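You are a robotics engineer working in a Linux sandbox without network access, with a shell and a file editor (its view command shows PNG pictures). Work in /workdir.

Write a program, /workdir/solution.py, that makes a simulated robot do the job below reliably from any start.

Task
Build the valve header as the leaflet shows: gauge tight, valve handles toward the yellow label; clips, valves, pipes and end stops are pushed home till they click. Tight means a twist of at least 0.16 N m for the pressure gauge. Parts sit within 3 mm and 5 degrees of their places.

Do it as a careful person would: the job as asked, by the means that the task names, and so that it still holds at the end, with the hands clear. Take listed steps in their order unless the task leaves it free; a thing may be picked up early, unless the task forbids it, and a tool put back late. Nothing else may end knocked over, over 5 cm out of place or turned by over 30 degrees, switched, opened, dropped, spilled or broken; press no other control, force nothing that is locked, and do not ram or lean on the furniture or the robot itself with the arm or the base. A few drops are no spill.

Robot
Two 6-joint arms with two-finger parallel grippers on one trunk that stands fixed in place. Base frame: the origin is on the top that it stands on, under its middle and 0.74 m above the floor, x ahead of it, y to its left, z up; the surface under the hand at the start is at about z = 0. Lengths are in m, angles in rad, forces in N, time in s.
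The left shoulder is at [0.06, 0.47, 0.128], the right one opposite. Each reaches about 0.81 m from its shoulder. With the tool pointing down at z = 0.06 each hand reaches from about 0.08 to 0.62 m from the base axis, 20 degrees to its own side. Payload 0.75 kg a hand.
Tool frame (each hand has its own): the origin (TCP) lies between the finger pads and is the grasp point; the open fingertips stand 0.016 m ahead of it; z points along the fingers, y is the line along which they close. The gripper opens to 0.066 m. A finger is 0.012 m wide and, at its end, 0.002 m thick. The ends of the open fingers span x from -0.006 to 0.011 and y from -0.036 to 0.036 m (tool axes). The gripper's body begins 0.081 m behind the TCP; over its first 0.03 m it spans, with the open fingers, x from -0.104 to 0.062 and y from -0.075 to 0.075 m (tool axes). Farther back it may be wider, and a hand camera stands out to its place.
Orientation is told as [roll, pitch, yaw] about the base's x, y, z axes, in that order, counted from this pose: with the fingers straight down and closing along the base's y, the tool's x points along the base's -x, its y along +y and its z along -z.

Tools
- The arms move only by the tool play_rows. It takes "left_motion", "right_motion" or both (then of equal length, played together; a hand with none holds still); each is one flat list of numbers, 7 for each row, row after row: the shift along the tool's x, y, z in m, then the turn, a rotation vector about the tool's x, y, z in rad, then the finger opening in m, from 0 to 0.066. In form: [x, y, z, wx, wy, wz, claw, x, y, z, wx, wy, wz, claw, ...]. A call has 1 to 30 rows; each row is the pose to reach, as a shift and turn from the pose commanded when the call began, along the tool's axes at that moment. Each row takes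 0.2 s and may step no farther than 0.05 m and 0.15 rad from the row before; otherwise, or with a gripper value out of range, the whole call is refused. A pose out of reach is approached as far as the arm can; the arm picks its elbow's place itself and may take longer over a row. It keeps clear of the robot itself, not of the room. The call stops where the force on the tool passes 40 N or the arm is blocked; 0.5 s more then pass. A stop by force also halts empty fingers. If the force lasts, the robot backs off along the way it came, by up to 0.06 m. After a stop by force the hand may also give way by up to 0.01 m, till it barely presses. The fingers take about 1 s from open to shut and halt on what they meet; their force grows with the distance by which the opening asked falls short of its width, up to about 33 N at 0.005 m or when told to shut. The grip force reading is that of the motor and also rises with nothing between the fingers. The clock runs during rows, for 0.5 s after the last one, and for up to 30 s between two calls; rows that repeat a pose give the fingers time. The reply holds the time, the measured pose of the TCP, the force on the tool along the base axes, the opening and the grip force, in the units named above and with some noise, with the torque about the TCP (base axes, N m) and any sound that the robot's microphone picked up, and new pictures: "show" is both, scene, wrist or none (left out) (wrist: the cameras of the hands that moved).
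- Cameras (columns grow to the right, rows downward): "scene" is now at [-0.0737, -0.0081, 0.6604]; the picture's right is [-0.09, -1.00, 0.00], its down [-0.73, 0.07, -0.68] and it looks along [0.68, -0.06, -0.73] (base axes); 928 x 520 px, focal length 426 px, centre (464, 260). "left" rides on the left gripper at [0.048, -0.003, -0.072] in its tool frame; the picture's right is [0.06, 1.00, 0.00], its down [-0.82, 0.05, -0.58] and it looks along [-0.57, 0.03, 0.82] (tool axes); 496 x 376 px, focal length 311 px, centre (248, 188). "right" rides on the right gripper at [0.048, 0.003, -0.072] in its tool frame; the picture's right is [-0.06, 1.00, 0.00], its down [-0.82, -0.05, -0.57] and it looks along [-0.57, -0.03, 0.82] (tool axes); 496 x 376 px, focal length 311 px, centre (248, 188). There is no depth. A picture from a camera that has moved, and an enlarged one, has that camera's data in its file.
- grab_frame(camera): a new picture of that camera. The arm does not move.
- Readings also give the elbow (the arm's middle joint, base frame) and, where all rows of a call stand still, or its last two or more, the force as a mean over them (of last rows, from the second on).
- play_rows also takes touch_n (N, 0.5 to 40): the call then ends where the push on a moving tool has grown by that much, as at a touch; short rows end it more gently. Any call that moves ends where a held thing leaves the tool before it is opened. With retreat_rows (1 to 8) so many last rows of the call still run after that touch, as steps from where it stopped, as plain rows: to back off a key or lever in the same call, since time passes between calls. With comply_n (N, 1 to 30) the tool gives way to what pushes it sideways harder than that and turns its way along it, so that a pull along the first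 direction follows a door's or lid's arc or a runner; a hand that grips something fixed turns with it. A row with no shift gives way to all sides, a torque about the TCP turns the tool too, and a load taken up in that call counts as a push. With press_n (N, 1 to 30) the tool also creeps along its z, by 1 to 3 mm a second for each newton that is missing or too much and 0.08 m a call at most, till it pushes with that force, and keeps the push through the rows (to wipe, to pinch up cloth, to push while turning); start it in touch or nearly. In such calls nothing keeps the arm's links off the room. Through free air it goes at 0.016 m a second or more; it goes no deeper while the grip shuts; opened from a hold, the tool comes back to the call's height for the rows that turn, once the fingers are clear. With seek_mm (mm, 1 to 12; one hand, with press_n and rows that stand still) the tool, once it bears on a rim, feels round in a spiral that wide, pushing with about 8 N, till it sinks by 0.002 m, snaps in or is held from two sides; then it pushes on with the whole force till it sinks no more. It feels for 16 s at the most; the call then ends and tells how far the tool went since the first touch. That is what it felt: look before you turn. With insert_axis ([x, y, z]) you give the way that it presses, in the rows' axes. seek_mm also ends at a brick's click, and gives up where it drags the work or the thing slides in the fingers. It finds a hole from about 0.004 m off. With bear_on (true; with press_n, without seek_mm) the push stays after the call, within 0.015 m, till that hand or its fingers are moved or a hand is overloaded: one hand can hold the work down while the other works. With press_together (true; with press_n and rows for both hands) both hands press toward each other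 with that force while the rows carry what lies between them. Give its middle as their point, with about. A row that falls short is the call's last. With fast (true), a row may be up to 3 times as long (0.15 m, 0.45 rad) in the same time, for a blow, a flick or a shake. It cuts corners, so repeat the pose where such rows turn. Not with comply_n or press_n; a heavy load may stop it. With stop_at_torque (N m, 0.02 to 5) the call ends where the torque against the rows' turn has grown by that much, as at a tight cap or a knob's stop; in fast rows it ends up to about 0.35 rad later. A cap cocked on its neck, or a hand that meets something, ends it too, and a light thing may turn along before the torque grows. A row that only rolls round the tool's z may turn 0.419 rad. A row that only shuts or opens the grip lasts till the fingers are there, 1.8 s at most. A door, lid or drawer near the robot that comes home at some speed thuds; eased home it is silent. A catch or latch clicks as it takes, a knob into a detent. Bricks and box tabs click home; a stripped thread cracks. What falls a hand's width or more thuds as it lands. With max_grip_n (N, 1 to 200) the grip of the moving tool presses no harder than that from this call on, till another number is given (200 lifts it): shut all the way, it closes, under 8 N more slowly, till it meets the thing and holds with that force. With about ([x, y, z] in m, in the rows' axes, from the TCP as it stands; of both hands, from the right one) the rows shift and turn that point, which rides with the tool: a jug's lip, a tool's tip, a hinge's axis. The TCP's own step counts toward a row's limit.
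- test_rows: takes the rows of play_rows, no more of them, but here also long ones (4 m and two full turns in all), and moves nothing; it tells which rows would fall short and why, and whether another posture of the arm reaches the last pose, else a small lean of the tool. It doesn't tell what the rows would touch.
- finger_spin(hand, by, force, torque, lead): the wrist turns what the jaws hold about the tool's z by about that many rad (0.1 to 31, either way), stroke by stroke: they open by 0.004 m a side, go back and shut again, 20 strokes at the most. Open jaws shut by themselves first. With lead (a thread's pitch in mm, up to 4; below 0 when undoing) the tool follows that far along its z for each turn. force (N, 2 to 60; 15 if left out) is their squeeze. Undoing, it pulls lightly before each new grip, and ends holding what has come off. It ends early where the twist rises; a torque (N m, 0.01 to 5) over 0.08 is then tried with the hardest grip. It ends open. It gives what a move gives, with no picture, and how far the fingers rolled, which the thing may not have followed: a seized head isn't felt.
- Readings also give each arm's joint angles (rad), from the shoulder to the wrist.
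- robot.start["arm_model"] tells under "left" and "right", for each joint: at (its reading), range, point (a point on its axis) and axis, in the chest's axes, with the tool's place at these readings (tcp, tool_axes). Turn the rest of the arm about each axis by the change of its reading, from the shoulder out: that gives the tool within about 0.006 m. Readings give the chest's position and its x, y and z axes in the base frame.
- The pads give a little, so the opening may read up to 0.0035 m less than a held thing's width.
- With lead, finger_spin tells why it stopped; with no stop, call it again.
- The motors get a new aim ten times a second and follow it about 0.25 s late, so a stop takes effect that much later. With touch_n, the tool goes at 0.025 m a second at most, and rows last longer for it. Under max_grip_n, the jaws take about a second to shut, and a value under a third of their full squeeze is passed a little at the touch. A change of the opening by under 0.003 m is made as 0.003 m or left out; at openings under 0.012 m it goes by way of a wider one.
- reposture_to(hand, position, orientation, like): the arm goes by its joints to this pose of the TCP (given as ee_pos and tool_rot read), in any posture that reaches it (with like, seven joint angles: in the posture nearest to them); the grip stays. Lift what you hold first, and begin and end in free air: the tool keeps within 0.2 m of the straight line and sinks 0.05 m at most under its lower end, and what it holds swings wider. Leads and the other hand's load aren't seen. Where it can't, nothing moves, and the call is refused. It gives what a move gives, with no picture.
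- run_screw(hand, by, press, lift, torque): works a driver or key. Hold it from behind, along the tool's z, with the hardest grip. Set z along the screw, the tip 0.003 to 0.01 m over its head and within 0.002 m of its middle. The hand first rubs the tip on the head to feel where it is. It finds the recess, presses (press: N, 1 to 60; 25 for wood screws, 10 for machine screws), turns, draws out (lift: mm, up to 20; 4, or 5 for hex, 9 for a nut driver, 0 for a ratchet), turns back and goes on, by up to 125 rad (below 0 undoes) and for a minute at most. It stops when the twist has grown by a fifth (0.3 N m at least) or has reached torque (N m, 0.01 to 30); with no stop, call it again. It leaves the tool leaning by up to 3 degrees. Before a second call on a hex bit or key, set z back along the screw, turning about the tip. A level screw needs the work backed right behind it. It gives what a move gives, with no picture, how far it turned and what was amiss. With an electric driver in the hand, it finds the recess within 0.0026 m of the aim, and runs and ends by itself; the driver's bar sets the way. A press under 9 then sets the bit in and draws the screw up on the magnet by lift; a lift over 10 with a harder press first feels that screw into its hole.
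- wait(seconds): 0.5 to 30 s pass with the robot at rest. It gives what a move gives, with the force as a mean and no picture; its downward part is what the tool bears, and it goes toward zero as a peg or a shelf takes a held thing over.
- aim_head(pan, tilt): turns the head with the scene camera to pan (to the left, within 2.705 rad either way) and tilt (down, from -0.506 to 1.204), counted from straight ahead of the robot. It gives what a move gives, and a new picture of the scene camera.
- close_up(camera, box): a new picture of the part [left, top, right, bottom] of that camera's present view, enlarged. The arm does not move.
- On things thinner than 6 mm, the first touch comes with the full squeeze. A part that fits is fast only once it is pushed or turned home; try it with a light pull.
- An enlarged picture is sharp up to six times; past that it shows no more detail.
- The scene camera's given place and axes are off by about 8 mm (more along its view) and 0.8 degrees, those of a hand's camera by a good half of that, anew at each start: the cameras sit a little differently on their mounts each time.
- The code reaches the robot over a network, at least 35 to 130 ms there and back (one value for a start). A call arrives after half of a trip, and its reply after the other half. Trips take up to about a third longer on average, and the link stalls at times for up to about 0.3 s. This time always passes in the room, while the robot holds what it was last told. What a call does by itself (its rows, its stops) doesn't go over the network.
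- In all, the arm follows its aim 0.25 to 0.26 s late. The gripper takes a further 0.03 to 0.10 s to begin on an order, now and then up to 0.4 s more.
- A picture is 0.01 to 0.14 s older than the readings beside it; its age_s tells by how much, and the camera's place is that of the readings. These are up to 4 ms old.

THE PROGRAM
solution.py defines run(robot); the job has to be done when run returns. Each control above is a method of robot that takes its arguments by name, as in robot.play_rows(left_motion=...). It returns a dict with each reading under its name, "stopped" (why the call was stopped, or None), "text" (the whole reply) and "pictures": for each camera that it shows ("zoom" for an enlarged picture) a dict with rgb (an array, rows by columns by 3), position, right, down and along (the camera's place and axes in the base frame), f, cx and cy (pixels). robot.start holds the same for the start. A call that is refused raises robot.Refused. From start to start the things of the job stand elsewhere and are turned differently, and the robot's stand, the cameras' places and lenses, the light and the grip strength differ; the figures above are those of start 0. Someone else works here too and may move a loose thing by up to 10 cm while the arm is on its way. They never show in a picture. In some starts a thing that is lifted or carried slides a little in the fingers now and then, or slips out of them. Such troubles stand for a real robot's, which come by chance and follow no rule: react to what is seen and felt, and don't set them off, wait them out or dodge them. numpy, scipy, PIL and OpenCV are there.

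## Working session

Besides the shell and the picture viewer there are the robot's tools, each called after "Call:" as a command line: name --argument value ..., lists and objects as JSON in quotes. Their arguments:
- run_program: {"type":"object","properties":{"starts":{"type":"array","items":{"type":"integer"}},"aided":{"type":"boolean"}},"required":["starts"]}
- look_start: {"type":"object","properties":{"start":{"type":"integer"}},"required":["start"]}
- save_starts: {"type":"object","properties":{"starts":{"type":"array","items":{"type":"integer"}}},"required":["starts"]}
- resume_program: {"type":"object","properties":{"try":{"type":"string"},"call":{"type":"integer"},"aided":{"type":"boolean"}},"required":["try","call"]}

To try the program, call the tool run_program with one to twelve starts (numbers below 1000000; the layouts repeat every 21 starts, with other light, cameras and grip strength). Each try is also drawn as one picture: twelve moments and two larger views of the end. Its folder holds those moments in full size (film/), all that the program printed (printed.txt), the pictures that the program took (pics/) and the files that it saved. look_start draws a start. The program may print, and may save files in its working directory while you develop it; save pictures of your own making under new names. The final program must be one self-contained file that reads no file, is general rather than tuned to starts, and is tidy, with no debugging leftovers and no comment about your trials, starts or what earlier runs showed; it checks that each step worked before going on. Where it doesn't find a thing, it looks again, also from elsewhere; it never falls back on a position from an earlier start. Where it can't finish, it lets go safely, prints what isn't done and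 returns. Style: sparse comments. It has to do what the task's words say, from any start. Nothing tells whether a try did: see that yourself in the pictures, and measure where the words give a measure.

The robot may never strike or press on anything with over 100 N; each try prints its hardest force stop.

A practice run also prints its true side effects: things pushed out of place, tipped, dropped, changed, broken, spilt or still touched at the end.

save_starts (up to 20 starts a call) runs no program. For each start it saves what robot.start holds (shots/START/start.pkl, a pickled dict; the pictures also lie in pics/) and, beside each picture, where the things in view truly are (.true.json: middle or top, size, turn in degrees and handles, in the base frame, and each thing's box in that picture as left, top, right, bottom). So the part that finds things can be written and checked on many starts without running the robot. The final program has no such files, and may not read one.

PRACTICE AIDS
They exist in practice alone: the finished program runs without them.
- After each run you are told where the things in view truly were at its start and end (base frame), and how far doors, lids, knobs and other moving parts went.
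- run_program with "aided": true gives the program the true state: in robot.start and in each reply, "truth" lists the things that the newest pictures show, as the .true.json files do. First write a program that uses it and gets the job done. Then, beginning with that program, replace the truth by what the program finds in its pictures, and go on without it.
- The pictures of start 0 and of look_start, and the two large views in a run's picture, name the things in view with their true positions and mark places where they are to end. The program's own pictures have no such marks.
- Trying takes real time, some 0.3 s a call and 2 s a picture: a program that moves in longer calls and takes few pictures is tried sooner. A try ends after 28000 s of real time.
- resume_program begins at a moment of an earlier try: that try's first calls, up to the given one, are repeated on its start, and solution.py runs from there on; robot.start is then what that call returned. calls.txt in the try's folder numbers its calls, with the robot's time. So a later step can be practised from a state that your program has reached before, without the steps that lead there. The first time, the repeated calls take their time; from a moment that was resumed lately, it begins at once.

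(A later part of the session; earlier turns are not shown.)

```bash
cd /workdir && cat src/i_job.py
```

```text
# ---------------------------------------------------------------- the job

ORDER = ['header', 'first clip', 'second clip', 'gauge', 'blue valve', 'white valve', 'red valve',
         'red pipe', 'white pipe', 'blue pipe', 'red stop', 'white stop', 'blue stop']
SEAT = {'header': 43.5, 'clip': 44.5, 'gauge': 18.5, 'valve': 16.5, 'pipe': 43.5, 'stop': 69.5}
SUNK = {'header': 4.5, 'clip': 4.8, 'gauge': 3.3, 'valve': 11., 'pipe': 11., 'stop': 11.}
HOVER, TAPS = 6., 9


class Job:
    def __init__(self, robot):
        self.robot, self.bench = robot, Bench()
        self.hands = [Hand(robot, side) for side in (LEFT, RIGHT)]
        self.hands[0].other, self.hands[1].other = self.hands[::-1]
        self.eyes = Eyes(robot, self.bench, self.hands)
        self.current = None

    def travel(self, hand, T, opening=None):
        q, room = hand.solve(T)
        if room < -.05:
            raise Trouble('out of reach')
        obstacles = self.bench.shape(hand.held) + hand.other.shape()
        hand.follow(route(hand, q, obstacles, hand.width if opening is None else opening), opening)

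    def park(self, hand):
        if not hand.parked():
            self.travel(hand, park_pose(hand.side))

    def prepare(self):
        for hand in self.hands:
            hand.rest_at(inverse(hand.side, park_pose(hand.side))[0])
        self.eyes.find_bench()
        middle = self.bench.mount[:3, 3]
        for hand in self.hands:
            shots, s = [], hand.side
            for at, lean, yaw, opening in (((-60, -120, 200), (0, 0), 0, OPEN), ((-10, -40, 170), (.1, .5), .9, 44),
                                           ((0, -130, 150), (.4, .4), -.3, 28)):
                R = frame([lean[0], lean[1] * s, -1], -heading(yaw * s))
                self.travel(hand, pose(middle + np.array(at) * [1, s, 1], R), opening)
                shots.append((self.robot.grab_frame(camera=hand.name)['pictures'][hand.name], hand.q, hand.width))
            self.eyes.calibrate(hand, shots)
            self.park(hand)

    def goals(self, part):
        bench = self.bench
        if part.kind == 'header':
            return [bench.mount @ pose(SEAT['header'] * Z)]
        if part.kind == 'clip':
            places = [bench.mount @ pose([0, y, SEAT['clip']]) for y in (-SADDLE_Y, SADDLE_Y)]
            return [T for T in places if not any(p.kind == 'clip' and p.home and norm((p.T - T)[:3, 3]) < 20 for p in bench.parts)]
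        header = bench['header'].T
        if part.kind == 'gauge':
            return [header @ pose([0, STUD_Y, SEAT['gauge']])]
        kinds = ['valve', 'pipe', 'stop']
        return [header @ pose([0, SPIGOT_Y[part.colour], sum(SEAT[k] for k in kinds[:kinds.index(part.kind) + 1])])]

    def planner(self, part):
        """The plan for the part that is being fitted; any other is only set aside."""
        if part is self.current:
            goals = self.goals(part)
        else:
            foot = np.r_[part.centre()[:2], apply(part.T, part.skin)[:, 2].min()]
            goals = [shifted(part.T, spot - foot) for spot in free_spots(self.bench, part) if norm(spot - foot) > 70]
        return Planner(self.bench, self.hands, part, goals, [goals[0] @ FLIP] * (part.kind == 'header'))

    def in_the_way(self, part):
        """The loose neighbour without which the part could be taken."""
        loose = [p for p in self.bench.parts if p is not part and not p.home and p.T is not None]
        for other in sorted(loose, key=lambda p: norm(p.centre() - part.centre()) - p.radius)[:3]:
            T, other.T = other.T, None
            try:
                self.planner(part).pick()
                return other
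            except Blocked:
                pass
            finally:
                other.T = T
        raise Trouble(f'the {part.name} cannot be taken as it lies')

    def opening(self, hand, tool, width, part):
        """How wide the fingers can open round a part without touching its neighbours."""
        q = hand.solve(np.array([tool @ pose(-back * Z) for back in (0, 10, 25)]))[0]
        others = self.bench.shape(part)
        choices = np.minimum(width + np.linspace(SPARE, SNUG, 3), OPEN)
        return max(choices, key=lambda w: clearance(others, hand.points(q, w), RADII + WARY, 1).min() + w / 6)

    def pick(self, part):
        """Takes the part with the grip that the plan for it begins with."""
        planner = self.planner(part)
        hand, G, width, hand.firm = planner.pick()
        self.park(hand.other)
        part.failed.append((hand.side, part.T @ G))
        self.grasp(hand, part, G, width)
        if part.weight > HEAVY:
            hand.slide(shifted(hand.pose(), planner.drag(hand, hand.pose(), hand.width)), 6)
            part.T = hand.pose() @ inv(hand.grip)
        self.raise_part(hand)
        self.check_hold(hand)
        part.failed, part.used = [], part.used + [(hand.side, G)]
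        return hand

    def grasp(self, hand, part, G, width):
        eyes = self.eyes
        self.travel(hand, part.T @ G @ pose(-BACK * Z), self.opening(hand, part.T @ G, width, part))
        for back in (BACK, 22):
            if back < BACK:
                hand.slide(part.T @ G @ pose(-back * Z), 15)
            eyes.locate(hand, without=part)
            view = hand.view(part.centre(), part.radius + 12)
            T = eyes.spot(view, part, eyes.carried(hand), part.T, .75 if back == BACK else .35)
            if T is None:
                part.missed.append(part.centre())
                part.forget()
                raise Trouble(f'the {part.name} is not to be seen')
            before, part.T = part.T, eyes.ends(view, part, T, eyes.carried(hand))
            if unlike(part, before, part.T) > 1:
                raise Trouble(f'the {part.name} does not lie as thought')
        if hand.reach(part.T @ G, 8, 2) > 5:
            raise Trouble(f'the fingers do not get round the {part.name}')
        hand.jaws(0)
        skew = part.kind == 'clip' and abs(G[1, 1]) > .7
        if not (20 if skew else width) - 3.5 < hand.width + 1.2 < width + 3.5:
            raise Trouble(f'the grip on the {part.name} missed')
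        hand.held, hand.grip, hand.span = part, inv(part.T) @ hand.pose(), hand.width
        hand.grip = hand.grip @ pose((inv(hand.grip) @ G)[1, 3] * Y)
        if skew and hand.width < 23:
            hand.grip = turn(swing(hand.grip[:3, 1], G[1, 1] * Y), apply(hand.grip, PAD)) @ hand.grip

    def check_hold(self, hand):
        if hand.width < hand.span - 8:
            hand.lose()
        if hand.held is None:
            raise Trouble('it slipped out of the fingers')
        self.eyes.check_grip(hand)

    def raise_part(self, hand):
        """Lifts the gripped part; if it stays down, lets go of it and trusts the arm with less."""
        part, T = hand.held, hand.pose()
        hand.load = part.weight
        if not hand.lift(lift_of(part)) and hand.held is not None:
            if part.weight > HEAVY:
                hand.loaded_reach = max(600., min(hand.loaded_reach, stretch(hand.side, T[:3, 3])) - 20)
            hand.trim[:] = 0
            hand.slide(T, 4)
            self.release(hand)
            raise Trouble('it does not come up')

    def release(self, hand, T=None):
        part = hand.held
        part.T = hand.pose() @ inv(hand.grip) if T is None else T
        hand.held, hand.load = None, 0.
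        hand.jaws(self.opening(hand, hand.pose(), hand.width + 1.5, part))
        self.withdraw(hand)

    def withdraw(self, hand):
        """Draws the open fingers back from what lies between them."""
        T = hand.pose()
        back, inward = -T[:3, 2], unit((shoulder(hand.side) - T[:3, 3]) * [1, 1, 0])
        for v in (BACK * back, 35 * back, 30 * back + 15 * inward, 30 * Z, 20 * back):
            if hand.can_slide(shifted(T, v)):
                hand.slide(shifted(T, v), 10)
                break
        if hand.astray:
            hand.rest_at(hand.q)

    def bring_over(self, hand, T):
        self.travel(hand, T @ hand.grip)
        self.check_hold(hand)
        self.eyes.locate(hand)

    def put_down(self, hand, T):
        if hand.held.foot(T) > RAISED:
            self.enter(hand, T)
            return self.release(hand, T)
        self.bring_over(hand, shifted(T, lift_of(hand.held) * Z))
        hand.slide(shifted(T, 6 * Z) @ hand.grip, 10)
        hand.slide(shifted(T, -3 * Z) @ hand.grip, 1.5, learn=False)
        hand.bear(0)
        self.release(hand)

    def align(self, hand, goal, height):
        """Brings the held part to a height over its goal; returns the tool's pose for the goal."""
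        part = hand.held
        want = shifted(goal, height * Z)
        tool = want @ hand.grip
        for _ in range(3):
            hand.slide(tool, 6)
            T, _ = self.eyes.held_pose(hand, want[:3, 3], 150 if part.kind == 'header' else 35)
            if part.round:
                want = pose(want[:3, 3], frame(want[:3, 2], T[:3, 0]))
            v, w = gap(T, want)
            tool = want @ inv(T) @ hand.pose()
            if norm(v[:2]) < 1.3 and abs(v[2]) < 3 and norm(w) < 1.5 * DEG:
                break
        return shifted(tool, -height * Z)

    def feel(self, hand, tool):
        """Taps the held part on the rim of its seat, each time where the seat most likely is, till it sinks in."""
        part, kind = hand.held, hand.held.kind
        depth, slack = DEPTH[kind], {'header': (1.2, 9, 1), 'clip': (1.4, 1.1, 1)}.get(kind, (1, 1, 1))
        where = lambda: ((hand.pose() - tool) @ inv(hand.grip))[:3, 3]
        spots = np.mgrid[-4:4.1:.4, -4:4.1:.4, :1].reshape(3, -1).T
        fits = lambda at, within: np.exp(-np.sum(((spots - at[..., None, :] * [1, 1, 0]) / within) ** 2, -1))
        odds, drift, top = fits(np.zeros(3), 2.2), np.zeros(3), depth + 4
        for _ in range(TAPS // 2 if part.round else TAPS):
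            aim = spots[(fits(spots, slack) @ odds).argmax()]
            low = shifted(tool, aim - drift + (depth - 7) * Z)
            hand.tap(low, tool[2, 3] + top, 4.5 * part.round)
            at = where()
            if kind == 'clip' and at[2] > depth - 3:
                hand.wriggle(low, (low @ inv(hand.grip))[:3, 3])
            if where()[2] < depth - 3:
                return True
            odds *= 1 - .9 * fits(at, slack)
            if kind == 'clip':
                between_ribs = fits(at, (1.6, 99, 1))
                odds *= .2 + (between_ribs if at[2] < depth + 1.5 else 1 - between_ribs)
            drift += np.clip((at - aim) * [.4, .4, 0], -.5, .5)
            top = (hand.pose() - tool)[2, 3] + 3.5

    def sway(self, colour, p):
        """How far the leaning stack of a colour has taken a point aside."""
        for part in self.bench.parts:
            if part.home and part.colour:
                part.T = self.goals(part)[0]
        valve = self.bench[colour + ' valve']
        own = apply(inv(valve.T), p)
        self.eyes.leans()
        return (apply(valve.T, own) - p) * [1, 1, 0]

    def enter(self, hand, goal):
        """Lowers the held part into its seat; returns the tool's pose for the goal."""
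        part = hand.held
        for _ in range(6 if part.round else 3):
            aside = self.sway(part.colour, goal[:3, 3] + DEPTH[part.kind] * Z) if part.round else 0 * Z
            self.bring_over(hand, shifted(goal, aside + lift_of(part) * Z))
            tool = self.align(hand, shifted(goal, aside), DEPTH[part.kind] + HOVER)
            height = lambda: (hand.pose() - tool)[2, 3]
            if self.feel(hand, tool):
                hand.slide(shifted(hand.pose(), -(height() + 1) * Z), 2.5, learn=False)
                if height() < SUNK[part.kind]:
                    return shifted(tool, -aside)
            hand.slide(shifted(hand.pose(), (lift_of(part) - height()) * Z), 4)
            if part.round:
                hand.rise(30)
        raise Trouble('it does not go in')

    def push(self, hand, lowest):
        """Pushes down ever harder till something snaps, or till the tool has sunk too far."""
        force = 7.
        for reading in (23, 30, 34, 37, 42, None):
            if 'snap' in hand.heard or hand.pose()[2, 3] < lowest or hand.bear(force) or reading is None:
                break
            force += np.clip((reading - hand.force[2]) / 1.45, 1.5, 10)
        hand.bear(0)
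        return 'snap' in hand.heard

    def press(self, part):
        """Presses a part home with the tips of the shut fingers."""
        top = apply(part.T, part.skin)[:, 2].max()
        tip = np.r_[part.T[:2, 3], top]
        turns = [rot(lean * DEG * heading(a)) @ rot(yaw * Z) @ DOWN for lean in (0, 10, 20)
                 for a in np.arange(0, 2 * PI, PI / 4 if lean else 7) for yaw in np.arange(0, 2 * PI, PI / 6)]
        tools = np.array([pose(tip - R @ TIP, R) for R in turns])
        planner = self.planner(part)
        cost = np.array([planner.rate(h, tools, np.full(len(tools), -SNUG), True, look=True) for h in self.hands]) + 8 * (1 + tools[:, 2, 2])
        if not np.isfinite(cost.min()):
            return False
        h, i = np.unravel_index(cost.argmin(), cost.shape)
        hand, tool = self.hands[h], tools[i]
        hand.heard = ''
        self.park(hand.other)
        self.travel(hand, shifted(tool, 22 * Z), 0)
        self.eyes.locate(hand)
        hand.reach(shifted(tool, 5 * Z), 5)
        hand.slide(shifted(tool, -5 * Z), 1.5, learn=False)
        part.home = self.push(hand, tool[2, 3] - 16)
        self.withdraw(hand)
        return part.home

    def screw(self, part):
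        """Turns the gauge tight in half turns, holding it from above by its faces or by its rim."""
        planner, pinches, options = self.planner(part), ((22.5, 42, 1), (50, 45, 0)), []
        for hand, lean, side, (width, z, along) in itertools.product(self.hands, (0, 3, 6, 9), (-1, 1), pinches):
            pinch = apply(part.T, [.8, 0, z])
            outward = unit((pinch - shoulder(hand.side)) * [1, 1, 0])
            R = frame(np.tan(lean * DEG) * outward - Z, side * part.T[:3, along])
            tool = pose(pinch - R[:, 2] * PAD[2], R)
            q, room = hand.solve(np.array([tool @ turn(a * Z) for a in np.linspace(0, PI, 9)]))
            if room.min() > .1 and np.abs(np.diff(q, axis=0)).max() < 1:
                cost = planner.rate(hand, tool[None], np.array([OPEN]), True, look=True)[0]
                options.append((cost + lean / 2 + width / 10, hand, tool, width))
        cost, hand, tool, width = min(options, key=lambda o: o[0], default=(np.inf,) * 4)
        if not np.isfinite(cost):
            raise Trouble('no grip to turn it with')
        self.park(hand.other)
        self.grasp(hand, part, inv(part.T) @ tool, width)
        hand.held = None
        for stroke in range(10):
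            hand.bear(2)
            start = hand.q[5]
            twist = hand.twist(PI)
            part.T = part.T @ turn(-abs(hand.q[5] - start) * Z) @ pose(-.75 * Z)
            hand.bear(0)
            hand.jaws(OPEN)
            if twist > TIGHT:
                break
            hand.send([hand.aim @ turn(-PI * Z)])
            hand.jaws(0)
        part.home = twist > TIGHT
        self.withdraw(hand)
        return part.home

    def fit_part(self, hand, goal):
        part = hand.held
        hand.heard, hand.firm = '', False
        tool = self.enter(hand, goal)
        part.home = part.kind not in ('header', 'gauge') and self.push(hand, tool[2, 3] - 4)
        part.set_in = 0 if part.home else 4 if part.kind == 'gauge' else 2
        if part.round:
            self.centre(hand, tool)
        self.release(hand, goal)

    def centre(self, hand, tool):
        """Takes the tool sideways over a pose, and with it the stack that it holds."""
        for _ in range(2):
            v = (tool - hand.pose())[:3, 3] * [1, 1, 0]
            if norm(v) > .8:
                hand.slide(shifted(hand.pose(), v), .7, learn=False)

    def upright(self, stop):
        """Whether a finished stack stands straight; if not, it is set right by its end stop."""
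        goal = self.goals(stop)[0]
        if norm(self.sway(stop.colour, stop.centre(goal))) < 2.2:
            return True
        hand, G, width, _ = self.planner(stop).pick()
        self.grasp(hand, stop, G, width)
        self.centre(hand, pose(goal[:3, 3], stop.T[:3, :3]) @ hand.grip)
        self.release(hand, goal)
        self.park(hand)

    def fasten(self, part):
        """Works on a part that sits in its place but is not fast yet; in the end it is taken out again."""
        part.set_in -= 1
        for hand in self.hands:
            self.park(hand)
        if not self.eyes.seated(part):
            part.set_in = 0
            raise Trouble('it does not sit in its place')
        part.home = part.kind == 'header' or (self.screw if part.kind == 'gauge' else self.press)(part)
        if not part.home:
            if not part.set_in and part.kind == 'valve':
                part.T, part.lead = part.T @ UPEND['valve'], 0.
            raise Trouble('it is not fast')

    def advance(self, part):
        """Takes the part one step on: to its place, or to where it can be taken anew."""
        hand = next((h for h in self.hands if h.held is not None), None)
        if hand is None:
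            if part.T is None:
                self.search(part)
            if part.set_in and part.foot(part.T) > RAISED:
                return self.fasten(part)
            part.set_in = 0
            try:
                hand = self.pick(part)
            except Blocked:
                hand = self.pick(self.in_the_way(part))
        T, twin, final = self.planner(hand.held).put(hand, hand.firm)
        hand.grip = twin @ hand.grip
        (self.fit_part if final and hand.held is part else self.put_down)(hand, T)

    def overlook(self, p):
        """Brings a hand camera as straight over a point as it will go."""
        hand = self.hands[int(p[1] < 0)]
        self.park(hand.other)
        aside = np.c_[RNG.normal(size=(600, 2)) * 110, RNG.uniform(240, 330, 600)]
        tools = np.array([pose(p + v, frame(-v, RNG.normal(size=3))) for v in aside]) @ inv(hand.lens)
        q, room = hand.solve(tools)
        free = (room > .2) & (clearance(self.bench.shape(), hand.points(q, OPEN), RADII + WARY) > 20)
        cost = np.linalg.norm(aside[:, :2], axis=1) + 30 * np.abs(q - hand.q).max(1)
        self.travel(hand, tools[np.where(free, cost, np.inf).argmin()], OPEN)
        return hand

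    def search(self, part):
        """Looks for a part that the head does not see with the hand cameras."""
        places = [np.array([x, side * y, 20.]) for side in (1, -1) for y in (130, 390) for x in (580, 380)]
        for p in [part.centre(T) for T in part.hints] + places:
            hand = self.overlook(p)
            self.eyes.inspect(part, self.eyes.scan([self.eyes.locate(hand)], part, self.eyes.carried(hand)), hand)
            if part.T is not None:
                return
        part.missed = []
        raise Trouble(f'the {part.name} is not to be found')

    def clear(self):
        """Takes the empty hands out of the way and looks at the bench."""
        for hand in self.hands:
            if hand.held is None:
                self.park(hand)
        self.eyes.survey()

    def recover(self):
        for hand in self.hands:
            if hand.width < hand.span - 8:
                hand.lose()
            if hand.held is not None and not hand.load:
                self.release(hand)
            if hand.held is not None:
                try:
                    return hand.rise(25 if hand.pose()[2, 3] < 250 else 2)
                except Trouble:
                    hand.held and self.release(hand)
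            if hand.astray or clearance(self.bench.shape(), hand.points(hand.q[None], hand.width), RADII)[0] < 12:
                hand.jaws(hand.width + SPARE)
                self.withdraw(hand)
        self.clear()

    def install(self, part):
        if not part.home:
            self.advance(part)
        if part.home:
            self.clear()
        return part.home

    def persist(self, step, name, times):
        """Repeats a step on a part till it is done, and sets things in order after each fault."""
        self.current, fault = self.bench[name], False
        for _ in range(times):
            try:
                if fault:
                    fault = False
                    self.recover()
                if step(self.current):
                    return
            except (Trouble, self.robot.Refused, np.linalg.LinAlgError) as why:
                print(f'{name}: {why}')
                fault = True
        raise Trouble(f'the {name} is not in its place')

    def give_up(self):
        """Sets down whatever is held and takes the hands away."""
        self.current = None
        for hand in self.hands:
            try:
                if hand.held is not None:
                    T, twin, _ = self.planner(hand.held).put(hand, True)
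                    hand.grip = twin @ hand.grip
                    self.put_down(hand, T)
                self.park(hand)
            except (Trouble, self.robot.Refused) as why:
                print(f'{hand.name} hand: {why}')


def run(robot):
    job = Job(robot)
    try:
        job.prepare()
        for name in ORDER:
            job.persist(job.install, name, 20)
        for name in ORDER[-3:]:
            job.persist(job.upright, name, 4)
        print('The valve header is built.')
    except (Trouble, robot.Refused) as why:
        job.give_up()
        print(f'Not done: {why}. Not fitted:', ', '.join(name for name in ORDER if not job.bench[name].home) or 'nothing')
```

Call:
run_program --starts '[54,55,56,57,58,59,61,62]' --aided true

```text
start 54: the program ran to its end; ended at 109 s after 55 calls; force stops 0; side effects: manifold bar is still touched; picture: runs/043_start54/film.png
truly, at the start (base frame, m): brass header middle [0.615, -0.001, 0.039], turned -97.0 degrees; saddle clip middle [0.621, -0.244, 0.024], turned -169.0 degrees; saddle clip middle [0.6, 0.19, 0.024], turned 90.0 degrees; pressure gauge middle [0.635, 0.252, 0.025], turned -42.0 degrees; red push-fit valve middle [0.515, -0.311, 0.025], turned 82.0 degrees; white push-fit valve middle [0.515, -0.242, 0.024], turned -119.0 degrees; blue push-fit valve middle [0.344, -0.251, 0.024], turned -155.0 degrees; red pipe length middle [0.52, 0.185, 0.057], turned 90.0 degrees; white pipe length middle [0.445, 0.185, 0.057], turned 90.0 degrees; blue pipe length middle [0.37, 0.185, 0.057], turned 90.0 degrees; red end stop middle [0.671, -0.313, 0.011], turned -117.0 degrees; white end stop middle [0.526, 0.237, 0.025], turned 19.0 degrees; blue end stop middle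 [0.539, -0.374, 0.025], turned -83.0 degrees; leaflet middle [0.187, -0.023, 0.133], turned 87.0 degrees; header mount middle [0.425, -0.05, 0.042], turned 90.0 degrees; valve header board middle [0.485, -0.05, 0.016], turned 90.0 degrees
truly, at the end (base frame, m): brass header middle [0.585, -0.133, 0.239], turned -95.0 degrees; saddle clip middle [0.621, -0.244, 0.024], turned -169.0 degrees; saddle clip middle [0.6, 0.19, 0.024], turned 90.0 degrees; pressure gauge middle [0.635, 0.252, 0.025], turned -42.0 degrees; red push-fit valve middle [0.515, -0.311, 0.025], turned 82.0 degrees; white push-fit valve middle [0.515, -0.242, 0.024], turned -119.0 degrees; blue push-fit valve middle [0.344, -0.252, 0.024], turned -155.0 degrees; red pipe length middle [0.52, 0.185, 0.057], turned 90.0 degrees; white pipe length middle [0.445, 0.185, 0.057], turned 90.0 degrees; blue pipe length middle [0.37, 0.185, 0.057], turned 90.0 degrees; red end stop middle [0.671, -0.313, 0.011], turned -117.0 degrees; white end stop middle [0.526, 0.237, 0.025], turned 19.0 degrees; blue end stop middle [0.539, -0.374, 0.025], turned -83.0 degrees; valve header board middle [0.485, -0.05, 0.016], turned 90.0 degrees; header mount middle [0.425, -0.05, 0.042], turned 90.0 degrees; scrap tray middle [0.3, 0.395, 0.013], turned 90.0 degrees

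start 55: the program ran to its end; ended at 1217 s after 692 calls; force stops 0; side effects: none; picture: runs/043_start55/film.png
truly, at the start (base frame, m): brass header middle [0.623, -0.007, 0.039], turned 86.0 degrees; saddle clip middle [0.509, -0.241, 0.024], turned -21.0 degrees; saddle clip middle [0.558, 0.342, 0.024], turned 118.0 degrees; pressure gauge middle [0.353, 0.351, 0.025], turned 5.0 degrees; red push-fit valve middle [0.594, -0.251, 0.024], turned 122.0 degrees; white push-fit valve middle [0.505, -0.085, 0.024], turned 160.0 degrees; blue push-fit valve middle [0.34, -0.172, 0.024], turned -92.0 degrees; red pipe length middle [0.52, 0.285, 0.057], turned 90.0 degrees; white pipe length middle [0.445, 0.285, 0.057], turned 90.0 degrees; blue pipe length middle [0.37, 0.285, 0.057], turned 90.0 degrees; red end stop middle [0.347, -0.352, 0.011], turned -77.0 degrees; white end stop middle [0.418, 0.421, 0.011], turned -54.0 degrees; blue end stop middle [0.442, -0.267, 0.025], turned 30.0 degrees; leaflet middle [0.16, -0.007, 0.133], turned 91.0 degrees; header mount middle [0.425, 0.05, 0.042], turned 90.0 degrees; valve header board middle [0.485, 0.05, 0.016], turned 90.0 degrees
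truly, at the end (base frame, m): brass header middle [0.425, 0.043, 0.066], turned 90.0 degrees; saddle clip middle [0.424, -0.074, 0.068], turned -90.0 degrees; saddle clip middle [0.425, 0.176, 0.068], turned 90.0 degrees; pressure gauge middle [0.425, 0.138, 0.107], turned 88.0 degrees; red push-fit valve middle [0.431, -0.026, 0.105], turned 91.0 degrees; white push-fit valve middle [0.432, 0.029, 0.105], turned 89.0 degrees; blue push-fit valve middle [0.432, 0.084, 0.105], turned 89.0 degrees; red pipe length middle [0.424, -0.026, 0.16], turned 134.0 degrees; white pipe length middle [0.425, 0.029, 0.16], turned 150.0 degrees; blue pipe length middle [0.425, 0.084, 0.16], turned -60.0 degrees; red end stop middle [0.424, -0.026, 0.198], turned 179.0 degrees; white end stop middle [0.425, 0.029, 0.198], turned -68.0 degrees; blue end stop middle [0.426, 0.084, 0.198], turned 29.0 degrees; scrap tray middle [0.3, 0.495, 0.013], turned 90.0 degrees

start 56: the program ran to its end; ended at 246 s after 99 calls; force stops 0; side effects: none; picture: runs/043_start56/film.png
truly, at the start (base frame, m): brass header middle [0.575, 0.041, 0.039], turned 90.0 degrees; saddle clip middle [0.538, -0.205, 0.024], turned -61.0 degrees; saddle clip middle [0.636, 0.033, 0.016], turned -89.0 degrees; pressure gauge middle [0.562, 0.341, 0.025], turned -59.0 degrees; red push-fit valve middle [0.517, -0.154, 0.024], turned -103.0 degrees; white push-fit valve middle [0.449, -0.242, 0.024], turned 135.0 degrees; blue push-fit valve middle [0.395, -0.174, 0.024], turned -168.0 degrees; red pipe length middle [0.52, 0.285, 0.057], turned 90.0 degrees; white pipe length middle [0.445, 0.285, 0.057], turned 90.0 degrees; blue pipe length middle [0.37, 0.285, 0.057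], turned 90.0 degrees; red end stop middle [0.552, -0.281, 0.025], turned -88.0 degrees; white end stop middle [0.474, 0.377, 0.025], turned 122.0 degrees; blue end stop middle [0.489, -0.336, 0.011], turned -59.0 degrees; leaflet middle [0.179, 0.019, 0.133], turned 84.0 degrees; header mount middle [0.425, 0.05, 0.042], turned 90.0 degrees; valve header board middle [0.485, 0.05, 0.016], turned 90.0 degrees
truly, at the end (base frame, m): brass header middle [0.426, 0.04, 0.066], turned 90.0 degrees; saddle clip middle [0.538, -0.205, 0.024], turned -60.0 degrees; saddle clip middle [0.636, 0.033, 0.016], turned -89.0 degrees; pressure gauge middle [0.562, 0.341, 0.025], turned -59.0 degrees; red push-fit valve middle [0.517, -0.154, 0.024], turned -103.0 degrees; white push-fit valve middle [0.449, -0.242, 0.024], turned 135.0 degrees; blue push-fit valve middle [0.395, -0.174, 0.024], turned -168.0 degrees; red pipe length middle [0.52, 0.285, 0.057], turned 90.0 degrees; white pipe length middle [0.445, 0.285, 0.057], turned 90.0 degrees; blue pipe length middle [0.37, 0.285, 0.057], turned 90.0 degrees; red end stop middle [0.552, -0.281, 0.025], turned -88.0 degrees; white end stop middle [0.474, 0.377, 0.025], turned 122.0 degrees; blue end stop middle [0.489, -0.336, 0.011], turned -59.0 degrees; scrap tray middle [0.3, 0.495, 0.013], turned 90.0 degrees

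start 57: the program ran to its end; ended at 146 s after 73 calls; force stops 1, the hardest at 40 N; side effects: none; picture: runs/043_start57/film.png
truly, at the start (base frame, m): brass header middle [0.575, -0.009, 0.039], turned 90.0 degrees; saddle clip middle [0.445, -0.221, 0.024], turned -97.0 degrees; saddle clip middle [0.595, 0.194, 0.024], turned 96.0 degrees; pressure gauge middle [0.579, 0.294, 0.025], turned -105.0 degrees; red push-fit valve middle [0.525, -0.181, 0.024], turned -17.0 degrees; white push-fit valve middle [0.626, -0.148, 0.024], turned -28.0 degrees; blue push-fit valve middle [0.332, -0.239, 0.024], turned 59.0 degrees; red pipe length middle [0.52, 0.235, 0.057], turned 90.0 degrees; white pipe length middle [0.445, 0.235, 0.057], turned 90.0 degrees; blue pipe length middle [0.37, 0.235, 0.057], turned 90.0 degrees; red end stop middle [0.327, -0.366, 0.011], turned -77.0 degrees; white end stop middle [0.488, 0.283, 0.025], turned -12.0 degrees; blue end stop middle [0.685, -0.278, 0.011], turned 71.0 degrees; leaflet middle [0.193, 0.015, 0.133], turned 91.0 degrees; header mount middle [0.425, 0.0, 0.042], turned 90.0 degrees; valve header board middle [0.485, 0.0, 0.016], turned 90.0 degrees
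truly, at the end (base frame, m): brass header middle [0.57, -0.014, 0.039], turned 90.0 degrees; saddle clip middle [0.445, -0.221, 0.024], turned -97.0 degrees; saddle clip middle [0.595, 0.194, 0.024], turned 96.0 degrees; pressure gauge middle [0.579, 0.294, 0.025], turned -105.0 degrees; red push-fit valve middle [0.525, -0.181, 0.024], turned -17.0 degrees; white push-fit valve middle [0.626, -0.148, 0.024], turned -28.0 degrees; blue push-fit valve middle [0.332, -0.239, 0.024], turned 59.0 degrees; red pipe length middle [0.52, 0.235, 0.057], turned 90.0 degrees; white pipe length middle [0.445, 0.235, 0.057], turned 90.0 degrees; blue pipe length middle [0.37, 0.235, 0.057], turned 90.0 degrees; red end stop middle [0.327, -0.366, 0.011], turned -77.0 degrees; white end stop middle [0.488, 0.283, 0.025], turned -12.0 degrees; blue end stop middle [0.685, -0.278, 0.011], turned 71.0 degrees; scrap tray middle [0.3, 0.445, 0.013], turned 90.0 degrees

start 58: the program ran to its end; ended at 1151 s after 664 calls; force stops 0; side effects: none; picture: runs/043_start58/film.png
truly, at the start (base frame, m): brass header middle [0.575, 0.041, 0.039], turned 90.0 degrees; saddle clip middle [0.561, -0.244, 0.024], turned 123.0 degrees; saddle clip middle [0.573, 0.271, 0.024], turned -101.0 degrees; pressure gauge middle [0.599, 0.326, 0.025], turned 47.0 degrees; red push-fit valve middle [0.512, -0.07, 0.024], turned 152.0 degrees; white push-fit valve middle [0.428, -0.222, 0.024], turned -83.0 degrees; blue push-fit valve middle [0.309, -0.02, 0.02], turned 149.0 degrees; red pipe length middle [0.52, 0.285, 0.057], turned 90.0 degrees; white pipe length middle [0.445, 0.285, 0.057], turned 90.0 degrees; blue pipe length middle [0.37, 0.285,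 0.057], turned 90.0 degrees; red end stop middle [0.642, -0.13, 0.025], turned -180.0 degrees; white end stop middle [0.468, 0.45, 0.011], turned 112.0 degrees; blue end stop middle [0.338, -0.275, 0.025], turned -53.0 degrees; leaflet middle [0.168, -0.048, 0.133], turned 88.0 degrees; header mount middle [0.425, 0.05, 0.042], turned 90.0 degrees; valve header board middle [0.485, 0.05, 0.016], turned 90.0 degrees
truly, at the end (base frame, m): brass header middle [0.424, 0.042, 0.066], turned 90.0 degrees; saddle clip middle [0.425, -0.074, 0.068], turned -90.0 degrees; saddle clip middle [0.424, 0.176, 0.068], turned -90.0 degrees; pressure gauge middle [0.424, 0.137, 0.107], turned 89.0 degrees; red push-fit valve middle [0.431, -0.027, 0.105], turned 90.0 degrees; white push-fit valve middle [0.431, 0.028, 0.105], turned 91.0 degrees; blue push-fit valve middle [0.431, 0.083, 0.105], turned 91.0 degrees; red pipe length middle [0.424, -0.027, 0.16], turned 120.0 degrees; white pipe length middle [0.425, 0.028, 0.16], turned 149.0 degrees; blue pipe length middle [0.424, 0.082, 0.161], turned -167.0 degrees; red end stop middle [0.424, -0.027, 0.198], turned -151.0 degrees; white end stop middle [0.425, 0.028, 0.198], turned 97.0 degrees; blue end stop middle [0.425, 0.082, 0.198], turned -145.0 degrees; scrap tray middle [0.3, 0.495, 0.013], turned 90.0 degrees

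start 59: the program ran to its end; ended at 1084 s after 610 calls; force stops 0; side effects: none; picture: runs/043_start59/film.png
truly, at the start (base frame, m): brass header middle [0.61, 0.007, 0.039], turned -84.0 degrees; saddle clip middle [0.606, -0.32, 0.024], turned -69.0 degrees; saddle clip middle [0.628, 0.236, 0.024], turned 1.0 degrees; pressure gauge middle [0.533, 0.24, 0.025], turned -169.0 degrees; red push-fit valve middle [0.45, -0.344, 0.024], turned 69.0 degrees; white push-fit valve middle [0.635, -0.26, 0.024], turned 42.0 degrees; blue push-fit valve middle [0.33, -0.219, 0.024], turned 86.0 degrees; red pipe length middle [0.52, 0.185, 0.057], turned 90.0 degrees; white pipe length middle [0.445, 0.185, 0.057], turned 90.0 degrees; blue pipe length middle [0.37, 0.185, 0.057], turned 90.0 degrees; red end stop middle [0.683, -0.218, 0.011], turned 80.0 degrees; white end stop middle [0.417, 0.254, 0.025], turned -84.0 degrees; blue end stop middle [0.607, -0.39, 0.025], turned 72.0 degrees; leaflet middle [0.181, -0.056, 0.133], turned 92.0 degrees; header mount middle [0.425, -0.05, 0.042], turned 90.0 degrees; valve header board middle [0.485, -0.05, 0.016], turned 90.0 degrees
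truly, at the end (base frame, m): brass header middle [0.424, -0.058, 0.066], turned 90.0 degrees; saddle clip middle [0.424, -0.174, 0.068], turned -90.0 degrees; saddle clip middle [0.424, 0.076, 0.068], turned -90.0 degrees; pressure gauge middle [0.424, 0.037, 0.107], turned 91.0 degrees; red push-fit valve middle [0.431, -0.127, 0.105], turned 90.0 degrees; white push-fit valve middle [0.431, -0.072, 0.105], turned 92.0 degrees; blue push-fit valve middle [0.431, -0.017, 0.105], turned 90.0 degrees; red pipe length middle [0.424, -0.127, 0.16], turned 150.0 degrees; white pipe length middle [0.423, -0.072, 0.16], turned 135.0 degrees; blue pipe length middle [0.423, -0.017, 0.16], turned 150.0 degrees; red end stop middle [0.424, -0.127, 0.198], turned 77.0 degrees; white end stop middle [0.423, -0.073, 0.198], turned -174.0 degrees; blue end stop middle [0.423, -0.017, 0.198], turned 101.0 degrees; scrap tray middle [0.3, 0.395, 0.013], turned 90.0 degrees

start 61: the program ran to its end; ended at 1121 s after 632 calls; force stops 0; side effects: none; picture: runs/043_start61/film.png
truly, at the start (base frame, m): brass header middle [0.578, 0.078, 0.039], turned 115.0 degrees; saddle clip middle [0.629, -0.175, 0.024], turned -150.0 degrees; saddle clip middle [0.53, 0.346, 0.024], turned 85.0 degrees; pressure gauge middle [0.609, 0.339, 0.025], turned -17.0 degrees; red push-fit valve middle [0.566, -0.236, 0.024], turned 39.0 degrees; white push-fit valve middle [0.568, -0.131, 0.024], turned -136.0 degrees; blue push-fit valve middle [0.388, -0.225, 0.024], turned -106.0 degrees; red pipe length middle [0.52, 0.285, 0.057], turned 90.0 degrees; white pipe length middle [0.445, 0.285, 0.057], turned 90.0 degrees; blue pipe length middle [0.37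, 0.285, 0.057], turned 90.0 degrees; red end stop middle [0.403, -0.319, 0.011], turned 165.0 degrees; white end stop middle [0.508, 0.393, 0.025], turned -62.0 degrees; blue end stop middle [0.31, -0.307, 0.012], turned 137.0 degrees; header mount middle [0.425, 0.05, 0.042], turned 90.0 degrees; leaflet middle [0.181, 0.102, 0.133], turned 95.0 degrees; valve header board middle [0.485, 0.05, 0.016], turned 90.0 degrees
truly, at the end (base frame, m): brass header middle [0.424, 0.043, 0.066], turned 91.0 degrees; saddle clip middle [0.426, -0.074, 0.068], turned -89.0 degrees; saddle clip middle [0.422, 0.176, 0.068], turned 91.0 degrees; pressure gauge middle [0.423, 0.138, 0.107], turned 90.0 degrees; red push-fit valve middle [0.432, -0.026, 0.105], turned 92.0 degrees; white push-fit valve middle [0.431, 0.029, 0.105], turned 90.0 degrees; blue push-fit valve middle [0.431, 0.084, 0.105], turned 92.0 degrees; red pipe length middle [0.425, -0.026, 0.16], turned 120.0 degrees; white pipe length middle [0.424, 0.029, 0.16], turned 151.0 degrees; blue pipe length middle [0.424, 0.084, 0.16], turned -163.0 degrees; red end stop middle [0.425, -0.026, 0.198], turned 134.0 degrees; white end stop middle [0.424, 0.029, 0.198], turned -137.0 degrees; blue end stop middle [0.424, 0.084, 0.198], turned 3.0 degrees; scrap tray middle [0.3, 0.495, 0.013], turned 90.0 degrees

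start 62: the program ran to its end; ended at 1121 s after 643 calls; force stops 0; side effects: none; picture: runs/043_start62/film.png
truly, at the start (base frame, m): brass header middle [0.566, 0.094, 0.039], turned -85.0 degrees; saddle clip middle [0.558, -0.142, 0.024], turned -71.0 degrees; saddle clip middle [0.607, 0.312, 0.024], turned -72.0 degrees; pressure gauge middle [0.537, 0.349, 0.025], turned -168.0 degrees; red push-fit valve middle [0.59, -0.241, 0.024], turned 162.0 degrees; white push-fit valve middle [0.43, -0.237, 0.024], turned 163.0 degrees; blue push-fit valve middle [0.31, -0.113, 0.02], turned 139.0 degrees; red pipe length middle [0.52, 0.285, 0.057], turned 90.0 degrees; white pipe length middle [0.445, 0.285, 0.057], turned 90.0 degrees; blue pipe length middle [0.37, 0.285, 0.057], turned 90.0 degrees; red end stop middle [0.394, -0.327, 0.011], turned 56.0 degrees; white end stop middle [0.423, 0.454, 0.011], turned 65.0 degrees; blue end stop middle [0.529, -0.354, 0.011], turned 103.0 degrees; header mount middle [0.425, 0.05, 0.042], turned 90.0 degrees; leaflet middle [0.167, 0.099, 0.133], turned 87.0 degrees; valve header board middle [0.485, 0.05, 0.016], turned 90.0 degrees
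truly, at the end (base frame, m): brass header middle [0.425, 0.04, 0.066], turned 90.0 degrees; saddle clip middle [0.425, -0.075, 0.068], turned -90.0 degrees; saddle clip middle [0.426, 0.175, 0.068], turned -90.0 degrees; pressure gauge middle [0.426, 0.135, 0.107], turned 90.0 degrees; red push-fit valve middle [0.432, -0.028, 0.105], turned 92.0 degrees; white push-fit valve middle [0.432, 0.028, 0.105], turned 102.0 degrees; blue push-fit valve middle [0.432, 0.081, 0.105], turned 90.0 degrees; red pipe length middle [0.425, -0.029, 0.16], turned 135.0 degrees; white pipe length middle [0.425, 0.026, 0.161], turned 165.0 degrees; blue pipe length middle [0.425, 0.081, 0.16], turned -180.0 degrees; red end stop middle [0.425, -0.029, 0.198], turned -34.0 degrees; white end stop middle [0.425, 0.026, 0.198], turned -176.0 degrees; blue end stop middle [0.425, 0.081, 0.198], turned 31.0 degrees; scrap tray middle [0.3, 0.495, 0.013], turned 90.0 degrees
```

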